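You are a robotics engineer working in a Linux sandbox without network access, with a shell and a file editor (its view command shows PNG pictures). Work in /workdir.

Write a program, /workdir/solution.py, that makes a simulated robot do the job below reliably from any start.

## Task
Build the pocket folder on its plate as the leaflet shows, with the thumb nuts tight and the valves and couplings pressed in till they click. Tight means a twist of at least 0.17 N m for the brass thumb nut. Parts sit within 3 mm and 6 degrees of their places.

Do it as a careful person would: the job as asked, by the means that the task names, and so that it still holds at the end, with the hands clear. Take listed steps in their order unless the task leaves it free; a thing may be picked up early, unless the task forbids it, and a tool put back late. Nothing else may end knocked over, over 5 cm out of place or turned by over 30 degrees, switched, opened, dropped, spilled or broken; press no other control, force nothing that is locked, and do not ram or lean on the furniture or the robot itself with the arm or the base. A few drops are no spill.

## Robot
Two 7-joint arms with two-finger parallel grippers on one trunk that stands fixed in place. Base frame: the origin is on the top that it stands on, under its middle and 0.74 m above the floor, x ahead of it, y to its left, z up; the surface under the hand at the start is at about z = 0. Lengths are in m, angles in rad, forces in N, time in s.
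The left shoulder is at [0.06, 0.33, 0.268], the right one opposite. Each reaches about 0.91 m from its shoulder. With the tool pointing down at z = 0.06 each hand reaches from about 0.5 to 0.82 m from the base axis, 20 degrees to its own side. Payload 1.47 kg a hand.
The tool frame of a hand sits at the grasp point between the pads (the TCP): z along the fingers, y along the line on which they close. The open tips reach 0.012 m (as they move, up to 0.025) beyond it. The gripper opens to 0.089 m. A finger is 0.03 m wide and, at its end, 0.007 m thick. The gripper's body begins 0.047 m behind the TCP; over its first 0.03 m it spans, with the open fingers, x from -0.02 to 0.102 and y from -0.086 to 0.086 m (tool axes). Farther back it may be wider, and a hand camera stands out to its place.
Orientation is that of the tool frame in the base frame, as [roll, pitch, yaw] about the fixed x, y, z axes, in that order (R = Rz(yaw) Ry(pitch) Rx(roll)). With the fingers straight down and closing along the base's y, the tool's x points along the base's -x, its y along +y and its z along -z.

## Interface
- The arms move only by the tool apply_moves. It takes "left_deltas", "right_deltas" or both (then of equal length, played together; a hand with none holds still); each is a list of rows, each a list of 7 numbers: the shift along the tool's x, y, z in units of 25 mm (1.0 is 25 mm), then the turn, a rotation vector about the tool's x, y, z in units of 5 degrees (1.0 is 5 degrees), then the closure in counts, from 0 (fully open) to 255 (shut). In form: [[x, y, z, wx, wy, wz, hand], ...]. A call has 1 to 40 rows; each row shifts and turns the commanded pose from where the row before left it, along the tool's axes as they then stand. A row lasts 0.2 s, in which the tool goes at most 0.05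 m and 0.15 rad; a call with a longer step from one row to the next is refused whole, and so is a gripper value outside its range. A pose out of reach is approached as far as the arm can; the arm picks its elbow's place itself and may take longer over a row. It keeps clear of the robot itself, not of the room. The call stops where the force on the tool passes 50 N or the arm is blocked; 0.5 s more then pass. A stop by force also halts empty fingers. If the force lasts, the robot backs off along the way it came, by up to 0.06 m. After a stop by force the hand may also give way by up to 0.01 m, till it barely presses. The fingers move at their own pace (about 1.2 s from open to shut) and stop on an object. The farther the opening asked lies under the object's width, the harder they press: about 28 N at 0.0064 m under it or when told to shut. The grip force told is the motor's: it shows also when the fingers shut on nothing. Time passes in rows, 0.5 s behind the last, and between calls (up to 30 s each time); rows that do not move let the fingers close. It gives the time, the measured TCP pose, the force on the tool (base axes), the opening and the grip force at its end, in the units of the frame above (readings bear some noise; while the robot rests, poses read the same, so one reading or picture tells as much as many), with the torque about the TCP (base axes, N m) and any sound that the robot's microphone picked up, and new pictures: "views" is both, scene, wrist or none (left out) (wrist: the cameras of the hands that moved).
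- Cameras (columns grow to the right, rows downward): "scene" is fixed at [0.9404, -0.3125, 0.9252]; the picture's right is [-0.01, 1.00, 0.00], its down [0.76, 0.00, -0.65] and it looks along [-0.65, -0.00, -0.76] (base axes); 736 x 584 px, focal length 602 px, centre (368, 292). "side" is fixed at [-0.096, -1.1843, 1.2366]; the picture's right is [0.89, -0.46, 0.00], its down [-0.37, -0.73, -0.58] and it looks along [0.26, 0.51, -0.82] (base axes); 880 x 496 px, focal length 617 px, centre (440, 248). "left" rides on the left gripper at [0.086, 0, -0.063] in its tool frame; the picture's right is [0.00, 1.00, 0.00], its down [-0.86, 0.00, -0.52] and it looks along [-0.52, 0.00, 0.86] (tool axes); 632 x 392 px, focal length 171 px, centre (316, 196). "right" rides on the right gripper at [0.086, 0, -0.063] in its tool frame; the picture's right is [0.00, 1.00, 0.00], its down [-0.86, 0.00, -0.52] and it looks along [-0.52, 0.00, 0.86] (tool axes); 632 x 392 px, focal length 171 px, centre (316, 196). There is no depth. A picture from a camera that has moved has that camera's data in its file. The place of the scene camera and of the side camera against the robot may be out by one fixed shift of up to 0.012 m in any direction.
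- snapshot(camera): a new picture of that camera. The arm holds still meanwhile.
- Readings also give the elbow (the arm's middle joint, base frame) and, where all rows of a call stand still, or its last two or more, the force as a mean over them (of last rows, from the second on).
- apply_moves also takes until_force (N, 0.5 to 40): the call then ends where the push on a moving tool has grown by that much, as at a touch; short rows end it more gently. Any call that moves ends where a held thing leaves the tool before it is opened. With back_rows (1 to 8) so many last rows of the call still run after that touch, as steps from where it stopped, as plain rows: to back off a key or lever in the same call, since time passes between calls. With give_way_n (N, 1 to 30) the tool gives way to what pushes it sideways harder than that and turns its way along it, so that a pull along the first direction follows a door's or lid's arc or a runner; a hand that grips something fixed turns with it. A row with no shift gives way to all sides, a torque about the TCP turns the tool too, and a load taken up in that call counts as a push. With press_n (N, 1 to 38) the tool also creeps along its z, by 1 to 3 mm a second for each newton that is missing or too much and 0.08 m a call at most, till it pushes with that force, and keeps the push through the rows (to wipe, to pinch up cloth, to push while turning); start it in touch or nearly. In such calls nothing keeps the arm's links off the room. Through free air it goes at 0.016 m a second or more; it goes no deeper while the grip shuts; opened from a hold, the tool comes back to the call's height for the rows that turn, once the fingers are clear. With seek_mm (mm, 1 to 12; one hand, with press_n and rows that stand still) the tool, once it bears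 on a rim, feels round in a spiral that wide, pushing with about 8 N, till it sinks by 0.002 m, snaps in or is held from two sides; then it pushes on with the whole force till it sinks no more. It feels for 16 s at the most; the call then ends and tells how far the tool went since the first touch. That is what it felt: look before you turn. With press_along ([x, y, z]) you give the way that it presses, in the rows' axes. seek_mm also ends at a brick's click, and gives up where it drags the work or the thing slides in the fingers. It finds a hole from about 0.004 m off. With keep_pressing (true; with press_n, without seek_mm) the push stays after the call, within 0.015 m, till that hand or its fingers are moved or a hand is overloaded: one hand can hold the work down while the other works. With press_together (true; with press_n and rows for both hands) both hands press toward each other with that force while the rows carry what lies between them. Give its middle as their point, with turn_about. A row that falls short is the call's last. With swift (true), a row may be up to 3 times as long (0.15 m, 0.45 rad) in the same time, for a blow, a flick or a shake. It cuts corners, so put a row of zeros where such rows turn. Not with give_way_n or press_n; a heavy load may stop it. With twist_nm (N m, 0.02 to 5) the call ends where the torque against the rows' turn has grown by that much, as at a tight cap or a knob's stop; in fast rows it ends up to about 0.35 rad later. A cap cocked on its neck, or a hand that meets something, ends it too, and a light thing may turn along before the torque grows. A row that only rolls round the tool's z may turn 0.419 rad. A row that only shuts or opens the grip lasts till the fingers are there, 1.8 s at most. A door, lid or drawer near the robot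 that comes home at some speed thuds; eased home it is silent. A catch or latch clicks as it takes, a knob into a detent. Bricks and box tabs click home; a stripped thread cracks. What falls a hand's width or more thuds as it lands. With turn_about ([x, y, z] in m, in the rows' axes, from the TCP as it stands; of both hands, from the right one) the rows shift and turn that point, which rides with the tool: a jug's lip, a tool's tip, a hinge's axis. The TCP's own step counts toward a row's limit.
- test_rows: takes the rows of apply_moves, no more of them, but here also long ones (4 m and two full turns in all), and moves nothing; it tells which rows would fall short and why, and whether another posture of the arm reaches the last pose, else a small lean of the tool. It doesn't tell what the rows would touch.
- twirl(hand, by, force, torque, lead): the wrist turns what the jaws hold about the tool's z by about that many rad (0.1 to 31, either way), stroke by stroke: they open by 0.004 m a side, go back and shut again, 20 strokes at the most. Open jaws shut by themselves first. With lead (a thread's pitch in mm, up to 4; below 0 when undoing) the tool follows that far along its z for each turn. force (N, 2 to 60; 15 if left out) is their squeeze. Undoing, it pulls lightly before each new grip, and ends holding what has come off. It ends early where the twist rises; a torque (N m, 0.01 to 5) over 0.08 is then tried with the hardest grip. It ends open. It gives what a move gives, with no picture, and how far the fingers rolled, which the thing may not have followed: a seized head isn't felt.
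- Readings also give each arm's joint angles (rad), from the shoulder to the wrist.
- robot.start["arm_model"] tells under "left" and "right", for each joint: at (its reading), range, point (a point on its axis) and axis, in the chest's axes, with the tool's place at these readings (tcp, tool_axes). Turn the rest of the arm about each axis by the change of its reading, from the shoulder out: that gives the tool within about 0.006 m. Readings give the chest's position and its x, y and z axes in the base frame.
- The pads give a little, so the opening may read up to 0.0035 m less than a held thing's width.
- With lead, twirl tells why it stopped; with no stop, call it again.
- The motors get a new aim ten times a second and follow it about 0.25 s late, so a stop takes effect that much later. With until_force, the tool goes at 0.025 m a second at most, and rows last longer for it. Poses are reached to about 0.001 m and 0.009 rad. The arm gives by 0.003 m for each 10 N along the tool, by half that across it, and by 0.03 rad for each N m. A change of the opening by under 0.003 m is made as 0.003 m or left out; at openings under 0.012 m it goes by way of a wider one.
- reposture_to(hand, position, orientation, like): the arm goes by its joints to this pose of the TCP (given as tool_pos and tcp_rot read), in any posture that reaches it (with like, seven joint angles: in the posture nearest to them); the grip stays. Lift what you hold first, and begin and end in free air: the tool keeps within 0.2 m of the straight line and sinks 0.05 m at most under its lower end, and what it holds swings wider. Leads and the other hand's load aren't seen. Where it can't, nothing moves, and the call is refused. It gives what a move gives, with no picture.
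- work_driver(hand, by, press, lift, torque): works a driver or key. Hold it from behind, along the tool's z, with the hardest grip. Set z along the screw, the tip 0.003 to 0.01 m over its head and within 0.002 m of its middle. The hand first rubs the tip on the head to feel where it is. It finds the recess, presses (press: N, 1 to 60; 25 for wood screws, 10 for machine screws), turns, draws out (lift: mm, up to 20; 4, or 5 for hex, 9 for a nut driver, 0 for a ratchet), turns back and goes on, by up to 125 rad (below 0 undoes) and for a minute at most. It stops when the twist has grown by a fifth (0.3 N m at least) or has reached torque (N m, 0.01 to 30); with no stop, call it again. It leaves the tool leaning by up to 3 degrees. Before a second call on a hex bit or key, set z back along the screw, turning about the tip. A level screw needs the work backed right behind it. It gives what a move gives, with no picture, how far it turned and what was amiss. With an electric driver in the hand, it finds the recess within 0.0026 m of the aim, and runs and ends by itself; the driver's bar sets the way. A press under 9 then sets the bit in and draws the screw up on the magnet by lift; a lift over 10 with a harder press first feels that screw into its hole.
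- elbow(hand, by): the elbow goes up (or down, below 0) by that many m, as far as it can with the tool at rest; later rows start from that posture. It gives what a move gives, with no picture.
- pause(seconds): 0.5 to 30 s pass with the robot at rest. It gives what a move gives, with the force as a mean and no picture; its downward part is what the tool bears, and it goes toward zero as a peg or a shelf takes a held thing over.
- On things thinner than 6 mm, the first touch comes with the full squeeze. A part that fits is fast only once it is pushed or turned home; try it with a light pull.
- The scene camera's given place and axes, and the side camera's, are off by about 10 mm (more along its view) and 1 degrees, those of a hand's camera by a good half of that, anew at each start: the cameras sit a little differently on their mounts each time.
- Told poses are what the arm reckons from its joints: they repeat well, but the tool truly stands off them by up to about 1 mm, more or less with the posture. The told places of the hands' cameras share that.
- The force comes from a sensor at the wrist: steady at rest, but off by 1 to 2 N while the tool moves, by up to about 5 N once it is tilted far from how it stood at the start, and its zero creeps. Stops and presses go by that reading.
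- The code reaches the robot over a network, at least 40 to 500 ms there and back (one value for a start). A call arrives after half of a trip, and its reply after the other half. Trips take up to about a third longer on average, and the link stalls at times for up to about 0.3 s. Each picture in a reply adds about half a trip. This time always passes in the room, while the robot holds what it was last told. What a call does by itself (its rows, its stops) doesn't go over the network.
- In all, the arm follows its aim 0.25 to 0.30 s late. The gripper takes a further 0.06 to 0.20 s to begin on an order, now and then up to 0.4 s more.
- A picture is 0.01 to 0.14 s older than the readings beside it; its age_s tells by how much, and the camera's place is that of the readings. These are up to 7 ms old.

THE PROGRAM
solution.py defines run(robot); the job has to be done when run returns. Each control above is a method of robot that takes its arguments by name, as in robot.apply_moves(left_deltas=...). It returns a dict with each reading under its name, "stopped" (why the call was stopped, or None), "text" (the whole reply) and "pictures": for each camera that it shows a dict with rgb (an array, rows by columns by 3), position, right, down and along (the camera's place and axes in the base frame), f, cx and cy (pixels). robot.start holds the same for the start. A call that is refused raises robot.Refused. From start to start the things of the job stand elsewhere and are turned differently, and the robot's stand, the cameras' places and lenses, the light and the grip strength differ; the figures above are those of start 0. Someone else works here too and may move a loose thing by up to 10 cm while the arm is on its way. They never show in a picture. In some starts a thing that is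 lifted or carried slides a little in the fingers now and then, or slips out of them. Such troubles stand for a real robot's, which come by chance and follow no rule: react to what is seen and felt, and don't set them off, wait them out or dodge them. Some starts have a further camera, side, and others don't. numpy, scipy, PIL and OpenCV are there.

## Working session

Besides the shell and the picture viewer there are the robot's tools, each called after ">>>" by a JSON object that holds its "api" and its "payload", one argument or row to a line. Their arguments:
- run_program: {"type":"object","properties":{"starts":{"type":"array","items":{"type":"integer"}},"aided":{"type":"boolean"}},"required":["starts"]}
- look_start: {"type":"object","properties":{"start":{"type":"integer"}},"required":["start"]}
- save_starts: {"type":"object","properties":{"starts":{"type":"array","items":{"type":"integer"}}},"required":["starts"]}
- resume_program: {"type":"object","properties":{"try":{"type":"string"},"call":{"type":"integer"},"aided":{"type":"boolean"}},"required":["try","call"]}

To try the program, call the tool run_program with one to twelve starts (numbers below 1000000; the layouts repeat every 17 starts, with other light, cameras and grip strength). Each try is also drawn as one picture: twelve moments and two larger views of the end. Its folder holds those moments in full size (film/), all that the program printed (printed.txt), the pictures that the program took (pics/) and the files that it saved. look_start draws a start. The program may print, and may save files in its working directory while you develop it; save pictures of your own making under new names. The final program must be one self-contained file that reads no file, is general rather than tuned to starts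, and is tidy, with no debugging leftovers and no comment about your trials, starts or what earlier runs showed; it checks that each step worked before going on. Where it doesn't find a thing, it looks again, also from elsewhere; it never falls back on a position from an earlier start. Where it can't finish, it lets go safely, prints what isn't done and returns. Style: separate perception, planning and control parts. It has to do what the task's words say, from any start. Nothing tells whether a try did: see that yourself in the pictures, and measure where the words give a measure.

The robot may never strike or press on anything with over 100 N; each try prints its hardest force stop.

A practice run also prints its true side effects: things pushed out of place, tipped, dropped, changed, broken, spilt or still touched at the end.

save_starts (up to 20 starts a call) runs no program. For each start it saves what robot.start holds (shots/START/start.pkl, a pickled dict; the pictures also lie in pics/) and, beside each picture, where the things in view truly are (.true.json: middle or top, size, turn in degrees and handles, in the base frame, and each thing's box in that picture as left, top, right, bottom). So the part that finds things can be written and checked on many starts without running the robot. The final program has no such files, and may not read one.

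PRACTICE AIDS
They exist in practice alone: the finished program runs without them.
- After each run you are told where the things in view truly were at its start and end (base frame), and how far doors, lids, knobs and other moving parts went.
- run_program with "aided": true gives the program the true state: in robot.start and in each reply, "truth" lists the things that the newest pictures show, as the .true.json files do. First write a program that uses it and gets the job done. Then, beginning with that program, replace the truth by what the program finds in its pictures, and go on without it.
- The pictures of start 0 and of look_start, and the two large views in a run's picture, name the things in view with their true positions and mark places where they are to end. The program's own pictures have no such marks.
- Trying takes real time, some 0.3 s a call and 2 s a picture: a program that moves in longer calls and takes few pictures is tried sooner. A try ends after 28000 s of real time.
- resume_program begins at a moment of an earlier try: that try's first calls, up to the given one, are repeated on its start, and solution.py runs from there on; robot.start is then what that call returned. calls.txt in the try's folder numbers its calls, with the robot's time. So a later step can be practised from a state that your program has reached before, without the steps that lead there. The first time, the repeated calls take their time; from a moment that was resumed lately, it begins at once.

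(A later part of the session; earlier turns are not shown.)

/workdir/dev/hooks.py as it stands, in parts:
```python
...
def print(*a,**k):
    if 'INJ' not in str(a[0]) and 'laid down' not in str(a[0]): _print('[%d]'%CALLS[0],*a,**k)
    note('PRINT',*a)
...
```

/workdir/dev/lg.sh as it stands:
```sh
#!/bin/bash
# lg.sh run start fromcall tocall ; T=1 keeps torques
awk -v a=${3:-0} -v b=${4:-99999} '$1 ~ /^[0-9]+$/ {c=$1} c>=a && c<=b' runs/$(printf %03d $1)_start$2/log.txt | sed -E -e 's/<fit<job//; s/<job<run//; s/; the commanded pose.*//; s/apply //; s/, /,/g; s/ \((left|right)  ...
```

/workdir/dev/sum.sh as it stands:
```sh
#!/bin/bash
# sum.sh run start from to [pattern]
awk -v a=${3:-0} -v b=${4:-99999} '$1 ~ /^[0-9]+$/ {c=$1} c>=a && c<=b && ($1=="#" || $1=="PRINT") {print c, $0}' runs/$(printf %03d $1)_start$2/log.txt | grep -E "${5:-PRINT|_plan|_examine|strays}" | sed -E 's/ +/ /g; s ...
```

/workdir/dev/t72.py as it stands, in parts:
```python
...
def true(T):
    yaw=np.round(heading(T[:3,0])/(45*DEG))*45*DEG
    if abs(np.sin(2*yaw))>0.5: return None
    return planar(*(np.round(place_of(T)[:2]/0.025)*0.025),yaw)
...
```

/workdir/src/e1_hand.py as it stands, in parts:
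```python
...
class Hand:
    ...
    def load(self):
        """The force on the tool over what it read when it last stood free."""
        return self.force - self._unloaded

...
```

```bash
cd /workdir; cat src/f_fitter.py src/g_job.py
```

```text
class Fitter:
    """Takes parts up and brings them home; checks each step, and starts over where it fails."""

    TRIES = 20
    SEATED = 2.2 * MM
    THREAD, PITCH = 6 * MM, 1 * MM
    TIGHT, FULL_TWIST = 0.19, 0.25
    MOUTH, DETENT = 3.5 * MM, 4.7 * MM
    NUDGE, HELD_PUSH, FULL_PUSH = 9, 24, 41

    def __init__(self, rig):
        self.rig, self.scene, self.planner = rig, rig.scene, rig.planner
        self.doubts = []

    def fit(self, kind, base, offset):
        """Brings a part of a kind to its seat on a base, and gives it as it sits there."""
        self.planner.dead_ends.clear()
        for _ in range(self.TRIES):
            goals = spins(kind, base.pose @ offset)
            for thing in self.scene.sure(kind):
                if self._is_on_pins(thing, goals[0]):
                    return self._accept(thing, goals[0])
            move = self._plan(kind, goals)
            known = [thing for thing in self.scene.certain() if thing is not move.thing]
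            try:
                if isinstance(move, Shove):
                    self._shove(move)
                    self.rig.retrieve(kind, known)
                elif move.goals is goals:
                    return self._install(self._take(move), base, goals)
                else:
                    self._lay_down(self._take(move), move.goals)
            except Setback as setback:
                print(f"{kind.name}: {setback}")
                lost = self.clear_hands() or setback
                if isinstance(lost, Lost):
                    self.rig.retrieve(kind, known, lost.guess)
                elif move.thing in self.scene.loose and not move.thing.lies_as_usual:
                    self.rig.retrieve(kind, known, move.thing)
                else:
                    self.rig.look_round()
        raise Hopeless(f"a {kind.name} could not be fitted")

    def _is_on_pins(self, thing, goal):
        """Whether a part that is held to be loose has come to sit in its place all the same."""
        if thing.kind is not NUT:
            return thing.kind not in PLUGS and distance_between(thing.pose, goal) < self.SEATED
        off = place_of(thing.pose - goal)
        return length(off[:2]) < 5 * MM and abs(off[2]) < self.THREAD + self.SEATED \
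            and angle_between(thing.pose[:3, 2], Z) < 6 * DEG

    def _accept(self, thing, goal):
        self.scene.forget(thing)
        self.scene.fitted.append(Thing(thing.kind, shift(place_of(thing.pose - goal) * (1, 1, 0)) @ goal))
        return self.scene.fitted[-1]

    def _plan(self, kind, goals):
        """The next move; where there is none, it looks for more parts, each time more closely."""
        rig, scene = self.rig, self.scene
        rig.search([kind], rig.last_spot, enough=len(scene.at_hand(kind)))
        for height in (0.24, 0.19, None, None):
            move = self.planner.next_move(scene.sure(kind), goals, rig.postures)
            if move:
                return move
            self.planner.failures.clear()
            scene.forget_seen()
            if len(scene.sure(kind)) == scene.wanted(kind):
                for thing in scene.sure(kind):
                    rig.retrieve(kind, [other for other in scene.certain() if other is not thing], thing)
            elif height:
                rig.search([kind], rig.last_spot, height=height, enough=len(scene.sure(kind)) + 1)
            else:
                rig.retrieve(kind, scene.certain(), radius=0.4)
                rig.last_spot = scene.plate.middle
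        raise Hopeless(f"no {kind.name} was found that can be taken")

    def _go_to(self, thing, station):
        """Brings a hand to the hover over a loose thing, and takes a last look at that."""
        hand = self.rig.use(station.side)
        hand.set_opening(station.approach.opening)
        self.rig.last_spot = thing.middle
        self.rig.arrive(hand, [station])
        if not self.scene.confirm(self.rig.view(hand), thing):
            raise (Setback if thing.lies_as_usual else Lost)("it doesn't lie where it was seen")
        return hand

    def _shove(self, shove):
        """Pushes a thing gently along with the shut fingertips."""
        thing, seen, station = shove.thing, shove.thing.middle, shove.station
        hand = self._go_to(thing, station)
        if length(thing.middle - seen) > 3 * MM:
            raise Setback("it lies otherwise than it seemed")
        self.planner.note_failure(hand.side, station.low)
        hand.reach(station.approach.pose, until_force=hand.TOUCH)
        self.scene.forget(thing)
        hand.touch(shift(shove.way) @ station.approach.pose)
        hand.move(shift(HOVER * Z - 0.1 * shove.way) @ hand.aim)
        self.rig.lift(hand)
        self.rig.last_spot = seen + shove.way

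    def _take(self, transfer):
        """Picks a thing up, and gives the hand that holds it."""
        thing, grip, station = transfer.thing, transfer.grip, transfer.station
        hand = self._go_to(thing, station)
        approach = approach_to_take(thing, grip, self.scene.obstacles(but=thing))
        pose = thing.pose @ grip.tool
        if distance_between(pose, station.approach.pose) > (15 if approach else 2.5) * MM:
            if not approach:
                self.planner.note_failure(hand.side, station.low)
            raise Setback("it lies otherwise than it seemed")
        approach = approach or station.approach._replace(pose=pose)
        hover = shift(approach.back) @ approach.pose
        hand.set_opening(approach.opening)
        try:
            hand.reach(hover)
            hand.reach(approach.pose, until_force=hand.TOUCH + 2)
            hand.grasp(thing.kind, grip, approach.pose)
        except Setback as setback:
            self.planner.note_failure(hand.side, station.low, for_good=isinstance(setback, Barred))
            hand.set_opening(approach.opening)
            hand.move(hover)
            raise
        self.scene.loose.remove(thing)
        hand.reach(hover)
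        self.rig.lift(hand)
        return hand

    def _bring(self, hand, goals, leeways=(0,)):
        """Carries the held thing to a hover over one of the goals, and gives that goal."""
        for leeway in leeways:
            stations = self.planner.placings(hand.side, hand.held, hand.held_width,
                                             [raised(goal, leeway) for goal in goals], hand.joints)
            if stations:
                return raised(self.rig.arrive(hand, stations).approach.pose @ hand.held.pose, -leeway)
        raise Setback("it can't be brought to its place as it is held")

    def _line_up(self, hand, goal, base=None):
        """Measures the held thing and its base anew, and holds it just over its goal."""
        view, held = self.rig.view(hand), hand.held
        evidence, pose = measure_in_hand(view, held)
        if evidence > 0.7 * held.kind.chance:
            held.pose, swung = pose, angle_between(pose[:3, 2], held.pose[:3, 2])
            if swung > 45 * DEG:
                raise Setback("it is held the wrong way round")
        if base in self.scene.fitted:
            others = self.scene.bodies(but=base) + [Body(held.shape, hand.load_pose)]
            pose = measure_seated(view, base, others)
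            goal, base.pose = pose @ inverse(base.pose) @ goal, pose
        grip = Grip(0, inverse(held.pose), hand.held_width)
        started = raised(goal, self.DETENT if held.kind in PLUGS else 0)
        if base and not approaches_to_leave(held.kind, grip, [started], self.scene.obstacles(), -MM):
            raise Setback("it has slid too far in the fingers")
        hand.reach(hand.pose_for(raised(goal, held.kind.entry + 5 * MM if base else 0.015)))
        return goal

    @staticmethod
    def _lower(hand, goal):
        """Lowers the held thing till it touches, and tells how high over its goal it stands."""
        hand.touch(raised(hand.aim, goal[2, 3] - (hand.aim @ hand.held.pose)[2, 3] - 2.5 * MM))
        return hand.load_pose[2, 3] - goal[2, 3]

    def _leave(self, hand):
        hand.let_go(hand.held_width + RELEASE)
        hand.move(raised(hand.aim, HOVER))

    def _lay_down(self, hand, goals):
        kind = hand.held.kind
        goal = self._line_up(hand, self._bring(hand, goals, (0, DROP, 2 * DROP, 3 * DROP)))
        self._lower(hand, goal)
        left = Thing(kind, unspun(kind, goal))
        thing = Thing(kind, settled(left, self.scene.floors))
        self.scene.adopt(thing)
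        self._leave(hand)
        shows = left.lies_as_usual and self.scene.confirm(self.rig.view(hand), thing)
        self.rig.lift(hand, max(TRAVEL_HEIGHT, thing.top + 0.02))
        if not shows:
            raise Lost("it has been laid down and must be looked at anew", thing)

    def _install(self, hand, base, goals):
        kind = hand.held.kind
        goal = self._bring(hand, goals)
        for attempt in range(2 if kind in PLUGS else 3):
            goal = self._line_up(hand, goal, base)
            if self._find_hole(hand, goal) if kind in PLUGS else self._find_pins(hand, goal, attempt):
                break
            hand.move(hand.pose_for(raised(goal, hand.load_pose[2, 3] - goal[2, 3] + 3 * MM)))
            hand.reach(hand.pose_for(raised(goal, kind.entry + 0.02)))
        else:
            raise Setback("it doesn't go into its place")
        thing = Thing(kind, goal)
        if kind in PLUGS:
            self._plug_in(hand, thing)
        else:
            self._leave(hand)
            self._verify(hand, Thing(kind, raised(goal, self.THREAD)) if kind is NUT else thing)
            self.scene.fitted.append(thing)
        return thing

    def _find_pins(self, hand, goal, attempt):
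        """Brings the held thing down onto its pins; tells whether it went there."""
        kind = hand.held.kind
        home = self.SEATED + (self.THREAD if kind is NUT else 0)
        height = self._lower(hand, goal)
        for _ in range(2):
            if home < height < kind.entry + (3 + 3 * attempt) * MM:
                hand.feel_round((3 + attempt) * MM)
                height = self._lower(hand, goal)
        return height < home

    def _find_hole(self, hand, goal):
        """Tries the held plug at its hole and close round it; tells whether its stem went in."""
        entry = hand.held.kind.entry
        ring = circle(1.6 * MM, corners=6)[[3, 0, 2, 4, 1, 5]]
        for x, y in np.vstack([(0, 0), ring, 2 * ring[:2]]):
            hand.reach(hand.pose_for(shift((x, y, entry + 4 * MM)) @ goal))
            if self._lower(hand, goal) > entry + 3 * MM:
                return False
            if hand.load_pose[2, 3] - goal[2, 3] > entry - self.MOUTH:
                hand.push(self.NUDGE, hand.pose_for(raised(goal, self.DETENT))[2, 3])
            if hand.load_pose[2, 3] - goal[2, 3] < entry - self.MOUTH:
                return True
        return False

    def _plug_in(self, hand, plug):
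        """Pushes a plug home as it is held, or where the grip is too weak for that, from above."""
        start = hand.pose
        try:
            clicked = hand.push(self.HELD_PUSH, hand.pose_for(raised(plug.pose, -MM))[2, 3])
        except Lost:
            clicked = False
        if hand.held and not clicked and length(place_of(hand.pose - start)[:2]) > 2.2 * MM:
            raise Setback("it gives way sideways instead of going in")
        self.scene.fitted.append(plug)
        self._leave(hand)
        self.rig.lift(hand)
        used = []
        for _ in range(0 if clicked else 5):
            try:
                if self._press_home(plug, used):
                    return
            except Lost:
                self.scene.fitted.remove(plug)
                raise
            except Setback as setback:
                print(f"{plug.kind.name}: {setback}")
        if not clicked:
            raise Hopeless(f"a {plug.kind.name} stands in its hole but doesn't click")

    def _press_home(self, plug, used):
        """Takes a plug that stands in its hole by the neck and pushes; tells whether it is home.

        The fingers set it straight as they shut, so they come from another side each time.
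        """
        kind, opening = plug.kind, 32 * MM
        height = kind.shoulder + tip_reach(kind.neck) - tip_reach(opening)
        self.rig.lift(self.rig.hands[self.rig.active])
        stations = self.planner.overheads(plug, height, opening, self.rig.postures)
        if not stations:
            raise Hopeless(f"no hand can press the {kind.name} in")
        stations.sort(key=lambda station: station.cost + 3 * sum(
            (station.approach.pose[:3, 1] @ axis) ** 2 for axis in used[-1:]))
        hand = self.rig.use(stations[0].side)
        hand.set_opening(opening)
        home = self.rig.arrive(hand, [each for each in stations if each.side == hand.side]).approach.pose
        used.append(home[:3, 1])
        try:
            for height in (self.DETENT + 2 * MM, kind.entry):
                hand.set_opening(opening)
                hand.reach(raised(home, height), until_force=hand.TOUCH)
                if hand.shut_on(kind.neck) < kind.neck + 2 * MM:
                    break
            if hand.opening < kind.neck - 4 * MM:
                raise Lost("it doesn't stand in its hole")
            if hand.opening < kind.neck - 0.9 * MM and kind in COUPLINGS:
                hand.hold(kind, inverse(home) @ end_over_end(kind, plug.pose))
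                raise Lost("it stands upside down")
            clicked = hand.push(self.FULL_PUSH, home[2, 3] - 1.5 * MM)
            is_down = -MM < hand.pose[2, 3] - home[2, 3] < 2.2 * MM
            if is_down and not clicked:
                self.doubts.append(f"a {kind.name} is fully in, but no click was heard")
            return clicked or is_down
        finally:
            if not hand.held:
                hand.set_opening(opening)
            hand.move(raised(home, HOVER))

    def _verify(self, hand, thing):
        """Makes sure with a picture, or with a second one from above, that a thing sits in place."""
        rivals = [raised(thing.pose, height) for height in (5 * MM, thing.kind.entry)]
        rivals.append(thing.pose @ turn(Z, np.pi))
        view = self.rig.view(hand)
        self.rig.lift(hand)
        if not stands_at(view, thing, self.scene.bodies(), rivals):
            view = self.rig.look_at(thing.middle, 0.16)
            if view and not stands_at(view, thing, self.scene.bodies(), rivals):
                raise Lost("it doesn't show in its place", thing)

    def tighten(self, nut):
        """Screws down a nut that sits on its stud."""
        top = self.THREAD
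        for _ in range(4):
            try:
                options = self.planner.turnings(nut, self.rig.postures)
                if not options:
                    raise Hopeless("no hand can turn the nut")
                station, roll = options[0]
                hand = self.rig.use(station.side)
                hand.set_opening(station.approach.opening)
                self.rig.arrive(hand, [station])
                top = self._turn_till_tight(hand, station.approach, roll, top)
                hand.move(raised(hand.aim, HOVER))
                return self._verify(hand, nut)
            except Setback as setback:
                print(f"thumb nut: {setback}")
                self.planner.note_failure(station.side, station.low, for_good=True)
                self.clear_hands()
        raise Hopeless("a thumb nut could not be tightened")

    def _turn_till_tight(self, hand, approach, roll, top):
        """Turns stroke by stroke, following the thread down, till the twist has risen twice.

        A weak grip slips round the tight nut before the full twist ends the stroke.
        """
        def pose(angle, height):
            return raised(approach.pose, height) @ turn(Z, angle)

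        hand.reach(pose(0, top), until_force=hand.TOUCH + 2)
        stops, fall = 0, self.PITCH * roll / np.pi
        for _ in range(int(2 * self.THREAD / fall)):
            hand.roll(pose(-roll, top))
            if distance_between(hand.pose, pose(-roll, top)) > 1.5 * MM:
                hand.reach(pose(-roll, top))
            idle = hand.torque[2]
            hand.squeeze(NUT_WIDTH)
            top = max(top - fall, 0)
            ran_on = hand.roll(pose(roll, top), twist_nm=self.FULL_TWIST)
            stops = 0 if ran_on and hand.torque[2] - idle < self.TIGHT else stops + 1
            hand.set_opening(approach.opening)
            if stops == 2:
                return top
        raise Setback("it doesn't come up tight")

    def clear_hands(self):
        """Lays down what is held and lifts the hands clear; gives the loss if that goes wrong."""
        self.rig.last_spot = place_of(self.rig.hands[self.rig.active].pose)
        for hand in self.rig.hands.values():
            try:
                self.rig.lift(hand)
                if hand.held:
                    self._put_away(hand)
            except Lost as lost:
                print(lost)
                self.rig.last_spot = place_of(hand.pose)
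                self.clear_hands()
                return lost
        return None

    def _put_away(self, hand):
        """Lays the held thing in the open, as usual if it can; else it is set down where it is."""
        kind = hand.held.kind
        for down in [kind.down] + kind.ends + kind.likely_faces + leanings(Thing(kind, hand.load_pose)):
            for places in self.planner.resting_places(kind, down):
                goals = [place @ rest for place in places for rest in kind.rests(down)]
                try:
                    return self._lay_down(hand, goals)
                except Lost:
                    raise
                except Setback:
                    self.rig.lift(hand)
        hand.touch(raised(hand.aim, -Body(kind.shape, hand.load_pose).floor))
        guess = Thing(kind, hand.load_pose)
        self._leave(hand)
        raise Lost(f"the {kind.name} had to be set down where it was", guess)


# =============================================================================
# The job
# =============================================================================

# A step names the part, its seat, and the earlier step whose part bears that seat.
Step = namedtuple("Step", "name kind seat base", defaults=[None])

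STEPS = [Step("the template", TEMPLATE, TEMPLATE_SEAT)]
STEPS += [Step(f"bar {i + 1}", kind, BAR_SEATS[i])
          for kind, i in ((LONG_BAR, 0), (LONG_BAR, 3), (SHORT_BAR, 1), (SHORT_BAR, 2))]
STEPS += [Step(f"cylinder {i + 1}", CYLINDER, seat) for i, seat in enumerate(CYLINDER_SEATS)]
STEPS += [Step(f"thumb nut {i + 1}", NUT, seat @ NUT_SEAT) for i, seat in enumerate(CYLINDER_SEATS)]
STEPS += [Step(f"valve {i + 1}", VALVE, VALVE_SEAT, f"cylinder {i + 1}") for i in range(4)]
STEPS += [Step("the manifold", MANIFOLD, MANIFOLD_SEAT),
          Step("the red coupling", RED_COUPLING, RED_SEAT, "the manifold"),
          Step("the green coupling", GREEN_COUPLING, GREEN_SEAT, "the manifold")]


def run(robot):
    rig = Rig(robot)
    fitter, done = Fitter(rig), {}
    try:
        rig.find_fixtures()
        rig.search(KINDS, rig.scene.plate.middle)
        for step in STEPS:
            thing = fitter.fit(step.kind, done.get(step.base, rig.scene.plate), step.seat)
            if step.kind is NUT:
                fitter.tighten(thing)
            done[step.name] = thing
    except (Setback, Hopeless) as trouble:
        print(f"Stopped: {trouble}.")
    try:
        fitter.clear_hands()
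        for hand in rig.hands.values():
            rig.park(hand)
    except Setback as setback:
        print(f"The arms stay where they are: {setback}.")
    missing = [step.name for step in STEPS if step.name not in done]
    print(f"Not done: {', '.join(missing)}." if missing else "The folder is built.")
    for doubt in fitter.doubts:
        print(f"In doubt: {doubt}.")
```

```bash
cd /workdir; cat src/e2_rig.py
```

```text
class Rig:
    """Both arms among the things: travels, looks, and keeps the scene up to date."""

    LOOKING_TILTS, CLOSE_TILTS = np.array([31, 10, 50]) * DEG, np.array([-10, 0]) * DEG
    YAW_PLAY = np.array([0, -25, 25, -50, 50]) * DEG

    def __init__(self, robot):
        self.robot, readings = robot, dict(robot.start)
        self.hands = {side: Hand(robot, side, readings) for side in SIDES}
        self.scene = Scene([hand.arm.shoulder for hand in self.hands.values()])
        self.planner = Planner(self.scene, {side: hand.arm for side, hand in self.hands.items()},
                               self.postures)
        self.active, self.last_spot = "left", np.array([0.3, 0, 0])

    @property
    def postures(self):
        return {side: hand.joints for side, hand in self.hands.items()}

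    def travel(self, hand, goals):
        """Goes by the joints to the first of the postures to which a way is found."""
        space = self.planner.space(hand.side, hand.opening, self.scene.obstacles(),
                                   hand.held and hand.held.boxes, self.postures[OTHER[hand.side]])
        self._back_away(hand, space)
        for (patience, steps_back), (index, goal) in itertools.product(((40, 0), (150, 12), (1500, 12)),
                                                                       enumerate(goals[:4])):
            for variant in range(2 if patience < 1000 else 3):
                path = PathPlanner(space, hand.joints, goal).plan(patience, variant, hand.trail[:steps_back])
                if path and self._follow(hand, path):
                    return index
        for goal in goals[:4]:
            self.planner.note_failure(hand.side, goal)
        raise Setback(f"the {hand.side} arm found no way")

    def _back_away(self, hand, space):
        """Draws a hand back from the other arm where it is too close to it for travelling."""
        for _ in range(3):
            room = space.arm_room(hand.joints)[0]
            goal = shift(0.03 * self.planner.away_from_other(hand.side, hand.aim)) @ hand.aim
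            if room < 0 and room < space.arm_room(hand.joints, shy=0)[0] \
                    and space.tool_room(goal)[0] > PathPlanner.TOOL_MARGIN:
                hand.move(goal)

    def _follow(self, hand, path, splits=3):
        """Goes through the postures, by halves where a step is refused; tells whether it got there."""
        for joints in path:
            try:
                if hand.go_by_joints(joints)["stopped"]:
                    raise Setback(f"the {hand.side} arm was stopped on its way")
            except self.robot.Refused:
                near = distance_between(hand.pose, hand.arm.tool(joints)[0]) < 8 * MM
                halves = [(hand.joints + joints) / 2, joints]
                if not (near or splits and self._follow(hand, halves, splits - 1)):
                    return False
            if not hand.arm.alike(hand.joints, joints):
                return False
        return True

    def lift(self, hand, height=TRAVEL_HEIGHT):
        """Rises straight up till the gripper and its load are so high over the table."""
        boxes = Boxes.joined([gripper(hand.opening).boxes] + ([hand.held.boxes] if hand.held else []))
        missing = height - boxes.at(hand.pose).floors().min()
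        if missing > 5 * MM:
            hand.move(raised(hand.aim, missing))

    def arrive(self, hand, stations):
        """Brings a hand to the hover of the first station to which a way is found."""
        station = stations[self.travel(hand, [station.joints for station in stations])]
        try:
            hand.reach(shift(station.approach.back) @ station.approach.pose)
        except Setback as setback:
            self.planner.note_failure(hand.side, station.low, for_good=isinstance(setback, Barred))
            raise
        return station

    def park(self, hand):
        parked = self.planner.parked[hand.side]
        if not hand.arm.alike(hand.joints, parked):
            self.travel(hand, [parked])

    def use(self, side):
        """Gives a hand, with the other one out of its way."""
        self.park(self.hands[OTHER[side]])
        self.active = side
        return self.hands[side]

    def view(self, hand):
        other = self.hands[OTHER[hand.side]]
        own = arm_balls(hand.arm, hand.joints)[np.flatnonzero(BALL_LINK < 5)]
        balls = np.vstack([MAST_BALLS, own, arm_balls(other.arm, other.joints)])
        return View(hand.picture(), hand.pose, hand.opening, balls, hand.correction)

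    def look(self, side, spot, distance, yaws=ALL_YAWS, tilts=LOOKING_TILTS, overhead=False):
        """A view of a spot from about that far, or None where the arm can't get there."""
        hand = self.hands[side]
        goals = self.planner.lookouts(side, hand.opening, hand.mount, np.asarray(spot, float),
                                      distance, hand.joints, yaws, tilts, overhead)
        try:
            if goals:
                self.travel(self.use(side), goals)
                hand.move(hand.aim)
                return self.view(hand)
        except Setback as setback:
            print(f"no view: {setback}")
        return None

    def look_at(self, spot, distance, **options):
        """A view of a spot with whichever hand can take it, or None."""
        side = self.planner.nearer_side(spot + 0.05 * SIDES[self.active] * Y)
        for side, farther in itertools.product((side, OTHER[side]), (1, 1.25)):
            view = self.look(side, spot, distance * farther, **options)
            if view:
                return view
        return None

    def look_round(self):
        view = self.look_at(self.last_spot * (1, 1, 0), 0.2)
        if view:
            self.scene.observe(view)

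    def inspect(self, thing):
        """Looks at a thing from as close by as the fingers allow; at a plug till its ends can be told."""
        across = heading(thing.pose[:3, 2]) + np.array([90, 270, 70, 110, 250, 290]) * DEG
        for yaws in (across, across + 45 * DEG, across + 90 * DEG) if thing.kind in PLUGS else (ALL_YAWS,):
            view = self.look_at(thing.middle, 0.115, yaws=yaws, tilts=self.CLOSE_TILTS, overhead=True) \
                or self.look_at(thing.middle, 0.19, yaws=yaws)
            if view:
                self.scene.observe(view)
            if thing.inspected or thing not in self.scene.loose:
                break
        thing.inspected = True
        if not self.scene.is_sure(thing):
            self.scene.forget(thing)

    def find_fixtures(self):
        """Finds the plate and the leaflet from high up, and calibrates both cameras on the plate."""
        for hand in self.hands.values():
            self.lift(hand, 0.36)
        self.planner.parked = self.postures
        plate, view = self._locate_plate()
        self.scene.plate = Body(PLATE, plate)
        self.planner.choose_parking()
        side = self.planner.nearer_side(place_of(plate))
        leaflet = self._locate_leaflet(side, plate, view)
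        self.scene.leaflet = Body(LEAFLET, leaflet @ shift((-0.02, 0, 0)))
        self.planner.floor = PARTS_HEIGHT
        views = {}
        self._calibrate(side, views)
        leaflet = self.scene.plate.pose @ inverse(plate) @ leaflet
        self.scene.leaflet.pose = refine_leaflet(views[side], leaflet)
        self._calibrate(OTHER[side], views)
        for view in itertools.chain(*views.values()):
            self.scene.observe(view)

    def _locate_plate(self):
        ahead = np.array([0, -30, 30, -60, 60]) * DEG
        for x, y in ((0.38, 0.15), (0.38, -0.15), (0.33, 0.42), (0.33, -0.42), (0.5, 0), (0.25, 0)):
            view = self.look("left" if y >= 0 else "right", (x, y, 0), 0.48, ahead)
            evidence, plate = find_plate(view) if view else (0, None)
            if evidence > 0.6:
                return plate, view
        raise Setback("the plate was not found")

    def _locate_leaflet(self, side, plate, view):
        ahead = heading(plate[:3, 0]) + np.array([0, -30, 30, -60, 60]) * DEG
        for x, y in ((0.08, 0), (0.08, 0.1), (0.08, -0.1), (0, 0)):
            evidence, leaflet = find_leaflet([view], plate) if view else (0, None)
            if evidence > 0.7 and Outline(view, LEAFLET, leaflet).share > 0.6:
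                return leaflet
            view = self.look(side, carry(plate, (x, y, 0)), 0.48, ahead)
        raise Setback("the leaflet was not found")

    def _calibrate(self, side, views):
        """Adds views of the plate from all round to those of the other hand, and calibrates on them all."""
        plate, first = self.scene.plate, heading(self.hands[side].pose[:3, 0])
        own = views[side] = []
        for k, (distance, tilt) in enumerate(((0.27, 31), (0.2, 5), (0.25, 31), (0.19, 15), (0.24, 40),
                                              (0.3, 20), (0.22, 20), (0.26, 5))):
            yaws = first + (72 * k + 36 * (k > 4) + np.array([0, -20, 20])) * DEG
            view = self.look(side, plate.middle, distance, yaws, np.array([tilt, 20]) * DEG)
            own += [view] if view else []
            if len(own) >= 4 and k >= 4:
                corrections, pose = calibrate(list(views.values()), plate.pose)
                if np.mean([Outline(view, PLATE, pose).evidence() for view in own]) > 0.6:
                    plate.pose = pose
                    for calibrated, correction in zip(views, corrections):
                        self.hands[calibrated].correction = correction
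                    return
        raise Setback(f"the {side} camera could not be calibrated on the plate")

    def search(self, kinds, centre, radius=0.63, height=0.24, enough=np.inf):
        """Looks over the unseen table round a centre till enough things of each kind are found."""
        scene = self.scene
        for _ in range(45):
            lacking = [kind for kind in kinds if len(scene.sure(kind)) < min(scene.wanted(kind), enough)]
            if not lacking:
                return True
            doubtful = [thing for kind in lacking for thing in scene.at_hand(kind)
                        if not scene.is_sure(thing)]
            complete = all(len(scene.at_hand(kind)) >= min(scene.wanted(kind), enough)
                           for kind in lacking)
            spot = None if doubtful and complete \
                else scene.next_spot(centre, radius, SIDES[self.active])
            if spot is not None:
                view = self.look_at(spot, height)
                if view:
                    scene.observe(view)
            elif doubtful:
                here = place_of(self.hands[self.active].pose)
                self.inspect(min(doubtful, key=lambda thing: length(thing.middle - here)))
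            else:
                break
        return False

    def retrieve(self, kind, known, guess=None, radius=0.2):
        """Looks farther and farther round the last spot for a part that is none of the known ones."""
        scene, tried, best = self.scene, [], None
        self.planner.floor = STRAY_HEIGHT
        scene.forget(guess)
        for guess in itertools.chain([guess] if guess else [], self._stray_guesses(kind, known, radius)):
            if all(length(guess.middle - middle) > 0.4 * kind.shape.radius for middle in tried):
                tried.append(guess.middle)
                thing = self._examine(guess, scene.fixtures + known)
                best = max(filter(None, (best, thing)), key=lambda each: each.evidence, default=None)
                if len(tried) > 15 or (best and best.evidence > kind.proof):
                    break
        self.planner.floor = PARTS_HEIGHT
        if best and best.evidence > min(0.85 * kind.proof, 0.44):
            scene.adopt(best)

    def _stray_guesses(self, kind, known, radius):
        """Looks here and there, and yields what might be the part: the best guesses first."""
        scene, poor = self.scene, []
        for count, view in enumerate(self._views_round(self.last_spot * (1, 1, 0), radius)):
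            if view:
                scene.observe(view)
                known[:] = [thing for thing in known if thing in scene.loose]
                yield from [thing for thing in scene.loose if thing.kind is kind and thing not in known]
                guesses = [guess for guess in strays(view, kind, scene.floors, scene.fixtures + known)
                           if scene.is_open_table(guess.middle)]
                good = [guess for guess in guesses[:2] if guess.evidence > 0.45]
                poor += guesses[len(good):]
                yield from good
            if count % 4 == 1:
                poor.sort(key=lambda guess: length(guess.middle - self.last_spot) / 3 - guess.evidence)
                yield from poor[:2]
                del poor[:2]

    def _views_round(self, centre, radius):
        """Views ever farther round a spot; the fingers hide some of it, so it is seen from all sides."""
        first = heading(self.hands[self.active].pose[:3, 0])
        sides = {0: 0, 1: 180, 6: 90, 7: 270}
        self.scene.forget_seen()
        for count in range(27):
            if count in sides:
                yield self.look_at(centre, 0.21, yaws=first + sides[count] * DEG + self.YAW_PLAY)
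            else:
                spot = self.scene.next_spot(centre, radius * (1 + count / 13), SIDES[self.active])
                yield None if spot is None else self.look_at(spot, 0.21)

    def _examine(self, guess, others):
        """Looks at a guessed thing from three sides; gives the thing that fits the views best, or None."""
        first = heading(self.hands[self.active].pose[:3, 0])
        self.scene.suspects = [guess]
        views = [self.look_at(guess.middle, max(0.17, 0.11 + guess.top), tilts=np.array([0, 10, 25]) * DEG,
                              yaws=first + side * DEG + self.YAW_PLAY)
                 for side in (0, 120, 240)]
        self.scene.suspects = []
        views = [view for view in views if view]
        return examine(views, guess.kind, guess.middle, self.scene.floors, others) if views else None
```

```bash
cd /workdir; W=150 dev/sum.sh 48 176 0 9999 "PRINT|INJ|laid" | tail -50
```

```text
103 PRINT template: it doesn't lie where it was seen
135 PRINT long bar: INJ
161 PRINT long bar: INJP
363 PRINT long bar: it doesn't lie where it was seen
566 PRINT long bar: the fingers shut to 30.1 mm, not 28.0 mm
587 PRINT long bar: the fingers shut to 30.1 mm, not 28.0 mm
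606 PRINT long bar: the fingers shut to 30.1 mm, not 28.0 mm
623 PRINT long bar: the left hand met something on its way
639 PRINT long bar: the left hand met something on its way
659 PRINT long bar: the fingers shut to 30.1 mm, not 28.0 mm
690 PRINT long bar: the fingers shut to 30.1 mm, not 28.0 mm
709 PRINT long bar: the fingers shut to 30.1 mm, not 28.0 mm
728 PRINT long bar: the fingers shut to 15.2 mm, not 22.0 mm
773 PRINT long bar: the fingers shut to 30.1 mm, not 28.0 mm
792 PRINT long bar: the fingers shut to 30.1 mm, not 28.0 mm
812 PRINT long bar: the fingers shut to 30.1 mm, not 28.0 mm
921 PRINT long bar: INJP
1124 PRINT long bar: the fingers shut to 15.5 mm, not 22.0 mm
1311 PRINT long bar: the fingers shut to 14.3 mm, not 22.0 mm
1544 PRINT manifold: INJ
2440 PRINT STOP m no manifold was found that can be taken
2441 PRINT fitted 5, clock 6050 cpu 1820 real 6472 views 635
```

```bash
cd /workdir; python - <<'E'
import json,glob
f=sorted(glob.glob('shots/*/pics/*scene*.true.json'))[0]
d=json.load(open(f))
for t in (d if isinstance(d,list) else d.get('things',d)):
    print(str(t)[:230])
E
cat src/e1_hand.py
```

```text
{'name': 'pocket template', 'centre': [0.391, 0.017, 0.013], 'size': [0.132, 0.138, 0.025], 'yaw': 21.0, 'tilt': 0, 'foot_top_z': [0.0, 0.025], 'box': [514, 347, 603, 422]}
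{'name': 'long folding bar', 'centre': [0.064, -0.148, 0.014], 'size': [0.096, 0.028, 0.027], 'yaw': -103.0, 'tilt': 0, 'foot_top_z': [0.0, 0.027], 'box': [421, 244, 467, 262]}
{'name': 'air cylinder', 'centre': [0.233, -0.559, 0.015], 'size': [0.03, 0.087, 0.03], 'yaw': -174.0, 'tilt': 0, 'foot_top_z': [0.0, 0.03], 'box': [216, 297, 262, 320]}
{'name': 'short folding bar', 'centre': [0.255, 0.103, 0.014], 'size': [0.056, 0.028, 0.027], 'yaw': -95.0, 'tilt': 0, 'foot_top_z': [0.0, 0.027], 'box': [566, 318, 597, 334]}
{'name': 'air cylinder', 'centre': [0.117, -0.537, 0.015], 'size': [0.03, 0.087, 0.03], 'yaw': -94.0, 'tilt': 0, 'foot_top_z': [0.0, 0.03], 'box': [247, 246, 268, 285]}
{'name': 'short folding bar', 'centre': [0.119, 0.012, 0.014], 'size': [0.056, 0.028, 0.027], 'yaw': 76.0, 'tilt': 0, 'foot_top_z': [0.0, 0.027], 'box': [510, 264, 538, 280]}
{'name': 'air cylinder', 'centre': [0.337, -0.756, 0.015], 'size': [0.03, 0.087, 0.03], 'yaw': -90.0, 'tilt': 0, 'foot_top_z': [0.0, 0.03], 'box': [107, 328, 136, 375]}
{'name': 'long folding bar', 'centre': [0.225, -0.017, 0.014], 'size': [0.096, 0.028, 0.027], 'yaw': 122.0, 'tilt': 0, 'foot_top_z': [0.0, 0.027], 'box': [493, 298, 539, 327]}
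{'name': 'air cylinder', 'centre': [0.123, -0.838, 0.015], 'size': [0.03, 0.087, 0.03], 'yaw': 15.0, 'tilt': 0, 'foot_top_z': [0.0, 0.03], 'box': [89, 250, 136, 274]}
{'name': 'air manifold', 'centre': [0.428, 0.191, 0.011], 'size': [0.124, 0.03, 0.022], 'yaw': 0.0, 'tilt': 0, 'foot_top_z': [0.0, 0.022], 'box': [634, 370, 677, 440]}
{'name': 'brass thumb nut', 'centre': [0.114, -0.406, 0.007], 'size': [0.025, 0.025, 0.014], 'yaw': 101.0, 'tilt': 0, 'foot_top_z': [0.0, 0.014], 'box': [317, 259, 329, 271]}
{'name': 'throttle valve', 'centre': [0.524, -0.49, 0.007], 'size': [0.014, 0.014, 0.035], 'yaw': 128.0, 'tilt': 90, 'foot_top_z': [0.0, 0.014], 'box': [247, 442, 267, 457]}
{'name': 'brass thumb nut', 'centre': [0.419, -0.721, 0.007], 'size': [0.025, 0.025, 0.014], 'yaw': 70.0, 'tilt': 0, 'foot_top_z': [0.0, 0.014], 'box': [124, 384, 141, 399]}
{'name': 'throttle valve', 'centre': [0.132, -0.627, 0.007], 'size': [0.014, 0.014, 0.035], 'yaw': -134.0, 'tilt': 90, 'foot_top_z': [0.0, 0.014], 'box': [207, 266, 222, 275]}
{'name': 'brass thumb nut', 'centre': [0.31, -0.632, 0.007], 'size': [0.025, 0.025, 0.014], 'yaw': 118.0, 'tilt': 0, 'foot_top_z': [0.0, 0.014], 'box': [188, 334, 203, 348]}
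{'name': 'throttle valve', 'centre': [0.152, -0.763, 0.007], 'size': [0.014, 0.014, 0.035], 'yaw': -122.0, 'tilt': 90, 'foot_top_z': [-0.001, 0.015], 'box': [140, 270, 155, 283]}


# =============================================================================
# Control
# =============================================================================

class Setback(Exception):
    """A step didn't work; the message tells how."""


class Barred(Setback):
    """The arm can't get to a pose."""


class Lost(Setback):
    """A part is not where it should be and may lie anyhow; the guess tells where it was left."""

    def __init__(self, message, guess=None):
        super().__init__(message)
        self.guess = guess


class Hopeless(Exception):
    """A step can't be done."""


class Hand:
    """One arm with its gripper and camera.  Both hands share the newest readings."""

    ROW_SHIFT, ROW_TURN = 0.025, 5 * DEG
    GIVE = 0.3 * MM
    SQUEEZE = 7 * MM
    TOUCH = 5

    def __init__(self, robot, side, readings):
        self.robot, self.side, self.readings = robot, side, readings
        self.arm = Linkage(side, robot.start)
        self.mount = inverse(self.pose) @ camera_pose(robot.start["pictures"][side])
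        self.correction = np.eye(4)
        self.aim, self.asked = self.pose, self.opening
        self.held, self.held_width = None, 0.0
        self.trail, self._unloaded = [], np.zeros(3)

    def _read(self, name):
        return np.array(self.readings[f"{self.side}_{name}"])

    @property
    def pose(self):
        return frame(Rotation.from_euler("xyz", self._read("tcp_rot")).as_matrix(),
                     self._read("tool_pos"))

    @property
    def joints(self):
        return self._read("joint angles") * self.arm.signs

    @property
    def opening(self):
        return float(self._read("grip_width"))

    @property
    def force(self):
        return self._read("contact_force")

    @property
    def torque(self):
        return self._read("torque")

    @property
    def load(self):
        """The force on the tool over what it read when it last stood free."""
        return self.force - self._unloaded

    @property
    def load_pose(self):
        return self.pose @ self.held.pose

    def pose_for(self, load_pose):
        return load_pose @ inverse(self.held.pose)

    def _note(self, reply, goal=None, slack=1.5 * MM):
        """Keeps the readings, and the commanded pose as far as it is known."""
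        self.readings.update(reply)
        off = np.full(6, np.inf) if goal is None else untwist(inverse(goal) @ self.pose)
        slack += 1.5 * self.GIVE * max(length(self.force) - 2, 0)
        reached = length(off[:3]) < slack and length(off[3:]) < 10 * slack
        self.aim = goal if reached and not reply["stopped"] else self.pose
        self.held_width = min(self.held_width, self.opening + MM)
        if self.held and (self.opening < max(self.asked, 0) + 2 * MM
                          or "left the tool" in (reply["stopped"] or "")):
            name, self.held = self.held.kind.name, None
            raise Lost(f"the {name} slipped out of the fingers")
        return reply

    def _rows(self, goal, step, roll=0.1):
        away = place_of(goal) - place_of(self.aim)
        turning = untwist(inverse(self.aim) @ goal)[3:]
        count = int(np.clip(np.ceil(max(length(away) / step, length(turning) / roll)), 1, 37))
        rows, pose = [], self.aim
        for _ in range(count):
            six = np.r_[away @ pose[:3, :3], turning] / count
            rows.append(np.r_[six[:3] / self.ROW_SHIFT, six[3:] / self.ROW_TURN])
            pose = pose @ twist(six)
        return rows

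    def _play(self, rows, goal, **options):
        closure = np.clip(255 * (1 - self.asked / FULL_OPENING), 0, 255)
        rows = [np.r_[row, closure].tolist() for row in rows]
        try:
            return self._note(self.robot.apply_moves(**{f"{self.side}_deltas": rows}, **options), goal)
        except self.robot.Refused as refusal:
            raise Setback(f"a move was refused: {refusal}") from refusal

    def move(self, goal, step=0.025, **options):
        """Goes straight to a pose and comes to rest there."""
        return self._play(self._rows(goal, step) + [np.zeros(6)] * 2, goal, **options)

    def reach(self, goal, step=0.025, **options):
        """Like move, through free air: not to get there is a setback."""
        for _ in range(3):
            if self.move(goal, step, **options)["stopped"]:
                raise Setback(f"the {self.side} hand met something on its way")
            if self.aim is goal:
                self._unloaded = self.force
                return
        raise Barred(f"the {self.side} hand fell short of its goal")

    def touch(self, goal):
        """Goes slowly toward a pose till something is met; tells whether something was."""
        start, way = self.aim, unit(place_of(goal) - place_of(self.aim))
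        stopped = self.move(goal, 2.5 * MM, until_force=self.TOUCH)["stopped"] or ""
        if "row's line" in stopped:
            self.aim = shift(way * (way @ (place_of(self.pose) - place_of(start)))) @ start
        return bool(stopped)

    def set_opening(self, opening):
        if abs(opening - self.asked) > MM:
            self.asked = opening
            self._play([np.zeros(6)], self.aim)

    def shut_on(self, width):
        """Shuts the fingers as on a thing of that width, and tells where they have stopped."""
        self.set_opening(width - self.SQUEEZE)
        if self.opening > width + 2 * MM:
            self._play([np.zeros(6)] * 4, self.aim)
        return self.opening

    def squeeze(self, width):
        if not -4 * MM < self.shut_on(width) - width < 2 * MM:
            raise Setback(f"the fingers shut to {self.opening / MM:.1f} mm, not {width / MM:.1f} mm")

    def grasp(self, kind, grip, planned):
        """Takes hold of a thing with a grip that was planned for the given pose of the tool."""
        self.squeeze(grip.width)
        along_pads = untwist(inverse(self.pose) @ planned) * (1, 0, 1, 0, 1, 0)
        self.hold(kind, twist(along_pads) @ inverse(grip.tool))

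    def hold(self, kind, pose):
        """Notes what is between the shut fingers, and its pose in the tool's frame."""
        self.held, self.held_width = Thing(kind, pose), self.opening

    def let_go(self, opening):
        self.held = None
        self.set_opening(opening)

    def go_by_joints(self, joints):
        goal = self.arm.tool(joints)[0]
        angles = Rotation.from_matrix(goal[:3, :3]).as_euler("xyz")
        reply = self.robot.reposture_to(hand=self.side, position=place_of(goal).tolist(),
                                        orientation=angles.tolist(), like=(joints * self.arm.signs).tolist())
        self.trail[:0] = [joints, self.joints]
        return self._note(reply, goal, slack=8 * MM)

    def feel_round(self, radius):
        """Feels for a pin under the held thing with a light pressure, then takes that off again."""
        self._play([np.zeros(6)] * 5, None, press_n=9, press_along=(-self.pose[2, :3]).tolist(),
                   seek_mm=radius / MM)
        self.aim = raised(self.pose, -self.GIVE * max(self.load[2], 0))
        self.move(self.pose)

    def push(self, force, lowest):
        """Pushes straight down, up to a force and not below a height; tells whether it clicked.

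        The arm gives way sideways under the load, so each step also steers it back.
        """
        line, aim, clicked = self.pose, self.aim, False
        while not clicked and self.load[2] < force and self.pose[2, 3] > lowest:
            line = shift(self.GIVE / 3 * self.load * (1, 1, 0)) @ line
            back = (place_of(line) - place_of(self.pose)) * (1, 1, 0)
            upright = line[:3, :3] @ self.pose[:3, :3].T
            self.aim, aim = aim, frame(upright @ aim[:3, :3], place_of(aim) + back - 1.5 * MM * Z)
            reply = self.move(aim)
            clicked = "heard: snap" in reply["text"] or "heard: click" in reply["text"]
            if reply["stopped"]:
                return clicked
        self.aim = aim
        self.move(self.pose)
        return clicked

    def roll(self, goal, **options):
        """Turns about the fingers' direction to a pose; tells whether the call ran to its end."""
        rise = self._rows(raised(self.aim, goal[2, 3] - self.aim[2, 3]), 0.025)
        angle = untwist(inverse(self.aim) @ goal)[5]
        count = int(np.ceil(abs(angle) / 0.3 + 1e-6))
        rows = [np.r_[0, 0, 0, 0, 0, angle / count / self.ROW_TURN]] * count
        return not self._play(rise + rows + [np.zeros(6)], goal, **options)["stopped"]

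    def picture(self):
        reply = self.robot.snapshot(camera=self.side)
        return reply["pictures"][self.side]
```

```bash
cd /workdir; cat dev/rl.py; W=190 dev/lg.sh 48 176 555 570
```

```text
# loads run logs
exec(open('/workdir/dev/data.py').read())
KN={k.name:k for k in KINDS}
def rundir(n,s=None): return sorted(glob.glob('/workdir/runs/%03d_start%s'%(n,'*' if s is None else s)))[0]
def runlog(d):
    L=pickle.load(open(d+'/log.pkl','rb')); V=[]
    for r in L['views']:
        if r['picture']['rgb'].ndim<3: r['picture']['rgb']=cv2.imdecode(r['picture']['rgb'],1)
        v=View(r['picture'],r['tool'],r['opening'],r['balls'],L['end']['corr'][r['side']]); v.__dict__.update(side=r['side'],tag=r['tag'],call=r['call'],held=r['held'],state=r['state'],truth=r.get('truth'),joints=r.get('joints')); V.append(v)
    return L,V
def scene_of(L,st):
    arms={s:Linkage(s,L['start']) for s in SIDES}; sc=Scene([a.shoulder for a in arms.values()])
    sc.plate=Body(PLATE,st['plate']); sc.leaflet=Body(LEAFLET,st['leaflet'])
    sc.loose=[Thing(KN[n],*r) for n,*r in st['loose']]; sc.fitted=[Thing(KN[n],T) for n,T in st['fitted']]; sc.ground=list(st['ground'])
    for t in sc.loose: t.inspected=True
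    return sc,arms
import json
def picview(d,n,opening=0.042):
    f=glob.glob('%s/pics/%03d_*.png'%(d,n))[0]; p=json.load(open(f[:-3]+'json')); p['rgb']=cv2.imread(f)[...,::-1].copy()
    mount=frame(np.column_stack([[0,1,0],[-0.857,0,-0.515],[-0.515,0,0.857]]),[0.086,0,-0.063])
    tool=camera_pose(p)@inverse(mount)
    return View(p,tool,opening,MAST_BALLS,np.eye(4))
def rawlog(n,s): return pickle.load(open(rundir(n,s)+'/log.pkl','rb'))
def view_of(L,r):
    p=dict(r['picture']); p['rgb']=cv2.imdecode(p['rgb'],1)
    v=View(p,r['tool'],r['opening'],r['balls'],L['end']['corr'][r['side']]); v.call=r['call']; return v
def crop(v,P,span=0.08,size=150,label='',outlines=()):
    q=v.project(P)[0]; s=size/(span/v.pixel_size(P)); M=np.array([[s,0,size/2-s*(q[0]-0.5)],[0,s,size/2-s*(q[1]-0.5)]])
    im=cv2.warpAffine(v.colours,M,(size,size),flags=cv2.INTER_CUBIC).clip(0,255).astype(np.uint8)
    for sh,T in outlines:
        for q in Outline(v,sh,T).pixels: cv2.circle(im,tuple(map(int,np.round(M@np.r_[q-0.5,1]))),0 if size<200 else 1,(255,0,0),-1)
    cv2.putText(im,label,(2,12),0,0.45,(0,0,255),1); return im
def sheet(ims,n=9,f='/tmp/m.png'):
    ims=list(ims)
    while len(ims)%n: ims.append(ims[0]*0)
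    cv2.imwrite(f,np.vstack([np.hstack(ims[j:j+n]) for j in range(0,len(ims),n)])[...,::-1])
555 snap left look<look_at<_examine view 152
 # _examine guess [0.395 0.03 0.031] ev 0.45 -> ev 0.29 [0.399 0.01 0.037] down [-0.03 0.99 -0.17] floor 19.7 cpu 5.5
 # search True lacks [('manifold',1)]
 # _plan RELAY down [-0.9 -0.1 -0.5] long bar left c5.8 tilt60 op12 at [0.327 0.826 0.013]
556 1455s l set_opening<_go_to<_take [394.1 30. 114.5] F [1.1,-0.8,1.5] w 0.0403
557 1457s l repos travel<arrive<_go_to [327. 331. 144.1] F [0.5,-0.5,1.2] w 0.0403 q [0.026,0.052,-0.483,2.386,0.513,1.543,-1.48]
558 1460s l repos travel<arrive<_go_to [254.4 788.2 113.5] F [1.3,-0.9,1.2] w 0.0403 q [-0.197,0.483,-1.274,2.48,1.984,1.199,-2.412]
559 1462s l reach<arrive<_go_to [254.7 787.9 58.4] F [1.4,-0.5,1.3] w 0.0403
560 snap left _go_to<_take<fit view 153
 # confirm True ev 0.57 sup 107 [0.3279 0.8276 0.0134]
561 1464s l reach<_take<fit [258.3 783.8 59.1] F [1.2,-0.7,1.1] w 0.0403
562 1468s l reach<_take<fit [302.6 811.2 28.6] F [1.3,-0.8,1.0] w 0.0403
563 1469s l set_opening<shut_on<squeeze [302.6 811.2 28.7] F [1.7,-0.8,1.7] w 0.0301
564 1471s l shut_on<squeeze<grasp [302.6 811.2 28.7] F [1.6,-0.8,1.7] w 0.0301
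565 1472s l set_opening<_take<fit [302.5 811.2 28.6] F [1.5,-1.0,1.3] w 0.0397
566 1474s l _take<fit [258.8 783.7 58.7] F [1.5,-0.5,1.5] w 0.0397
PRINT long bar: the fingers shut to 30.1 mm,not 28.0 mm
567 1476s l lift<clear_hands<fit [258. 783.7 109.9] F [1.4,-0.8,1.5] w 0.0397
568 1478s l repos travel<look<look_at [352.2 809.2 161.7] F [1.5,-0.4,1.7] w 0.0397 q [-0.354,0.351,-0.955,2.304,1.979,1.073,-2.075]
569 1481s l repos travel<look<look_at [366.6 812.5 144.9] F [0.8,-0.7,1.0] w 0.0397 q [-0.866,0.38,-0.209,1.819,0.281,0.901,-1.489]
570 1482s l repos travel<look<look_at [349.2 819.8 133. ] F [0.9,-0.9,0.9] w 0.0397 q [-1.031,0.424,-0.007,1.759,0.005,0.96,-1.358]
```

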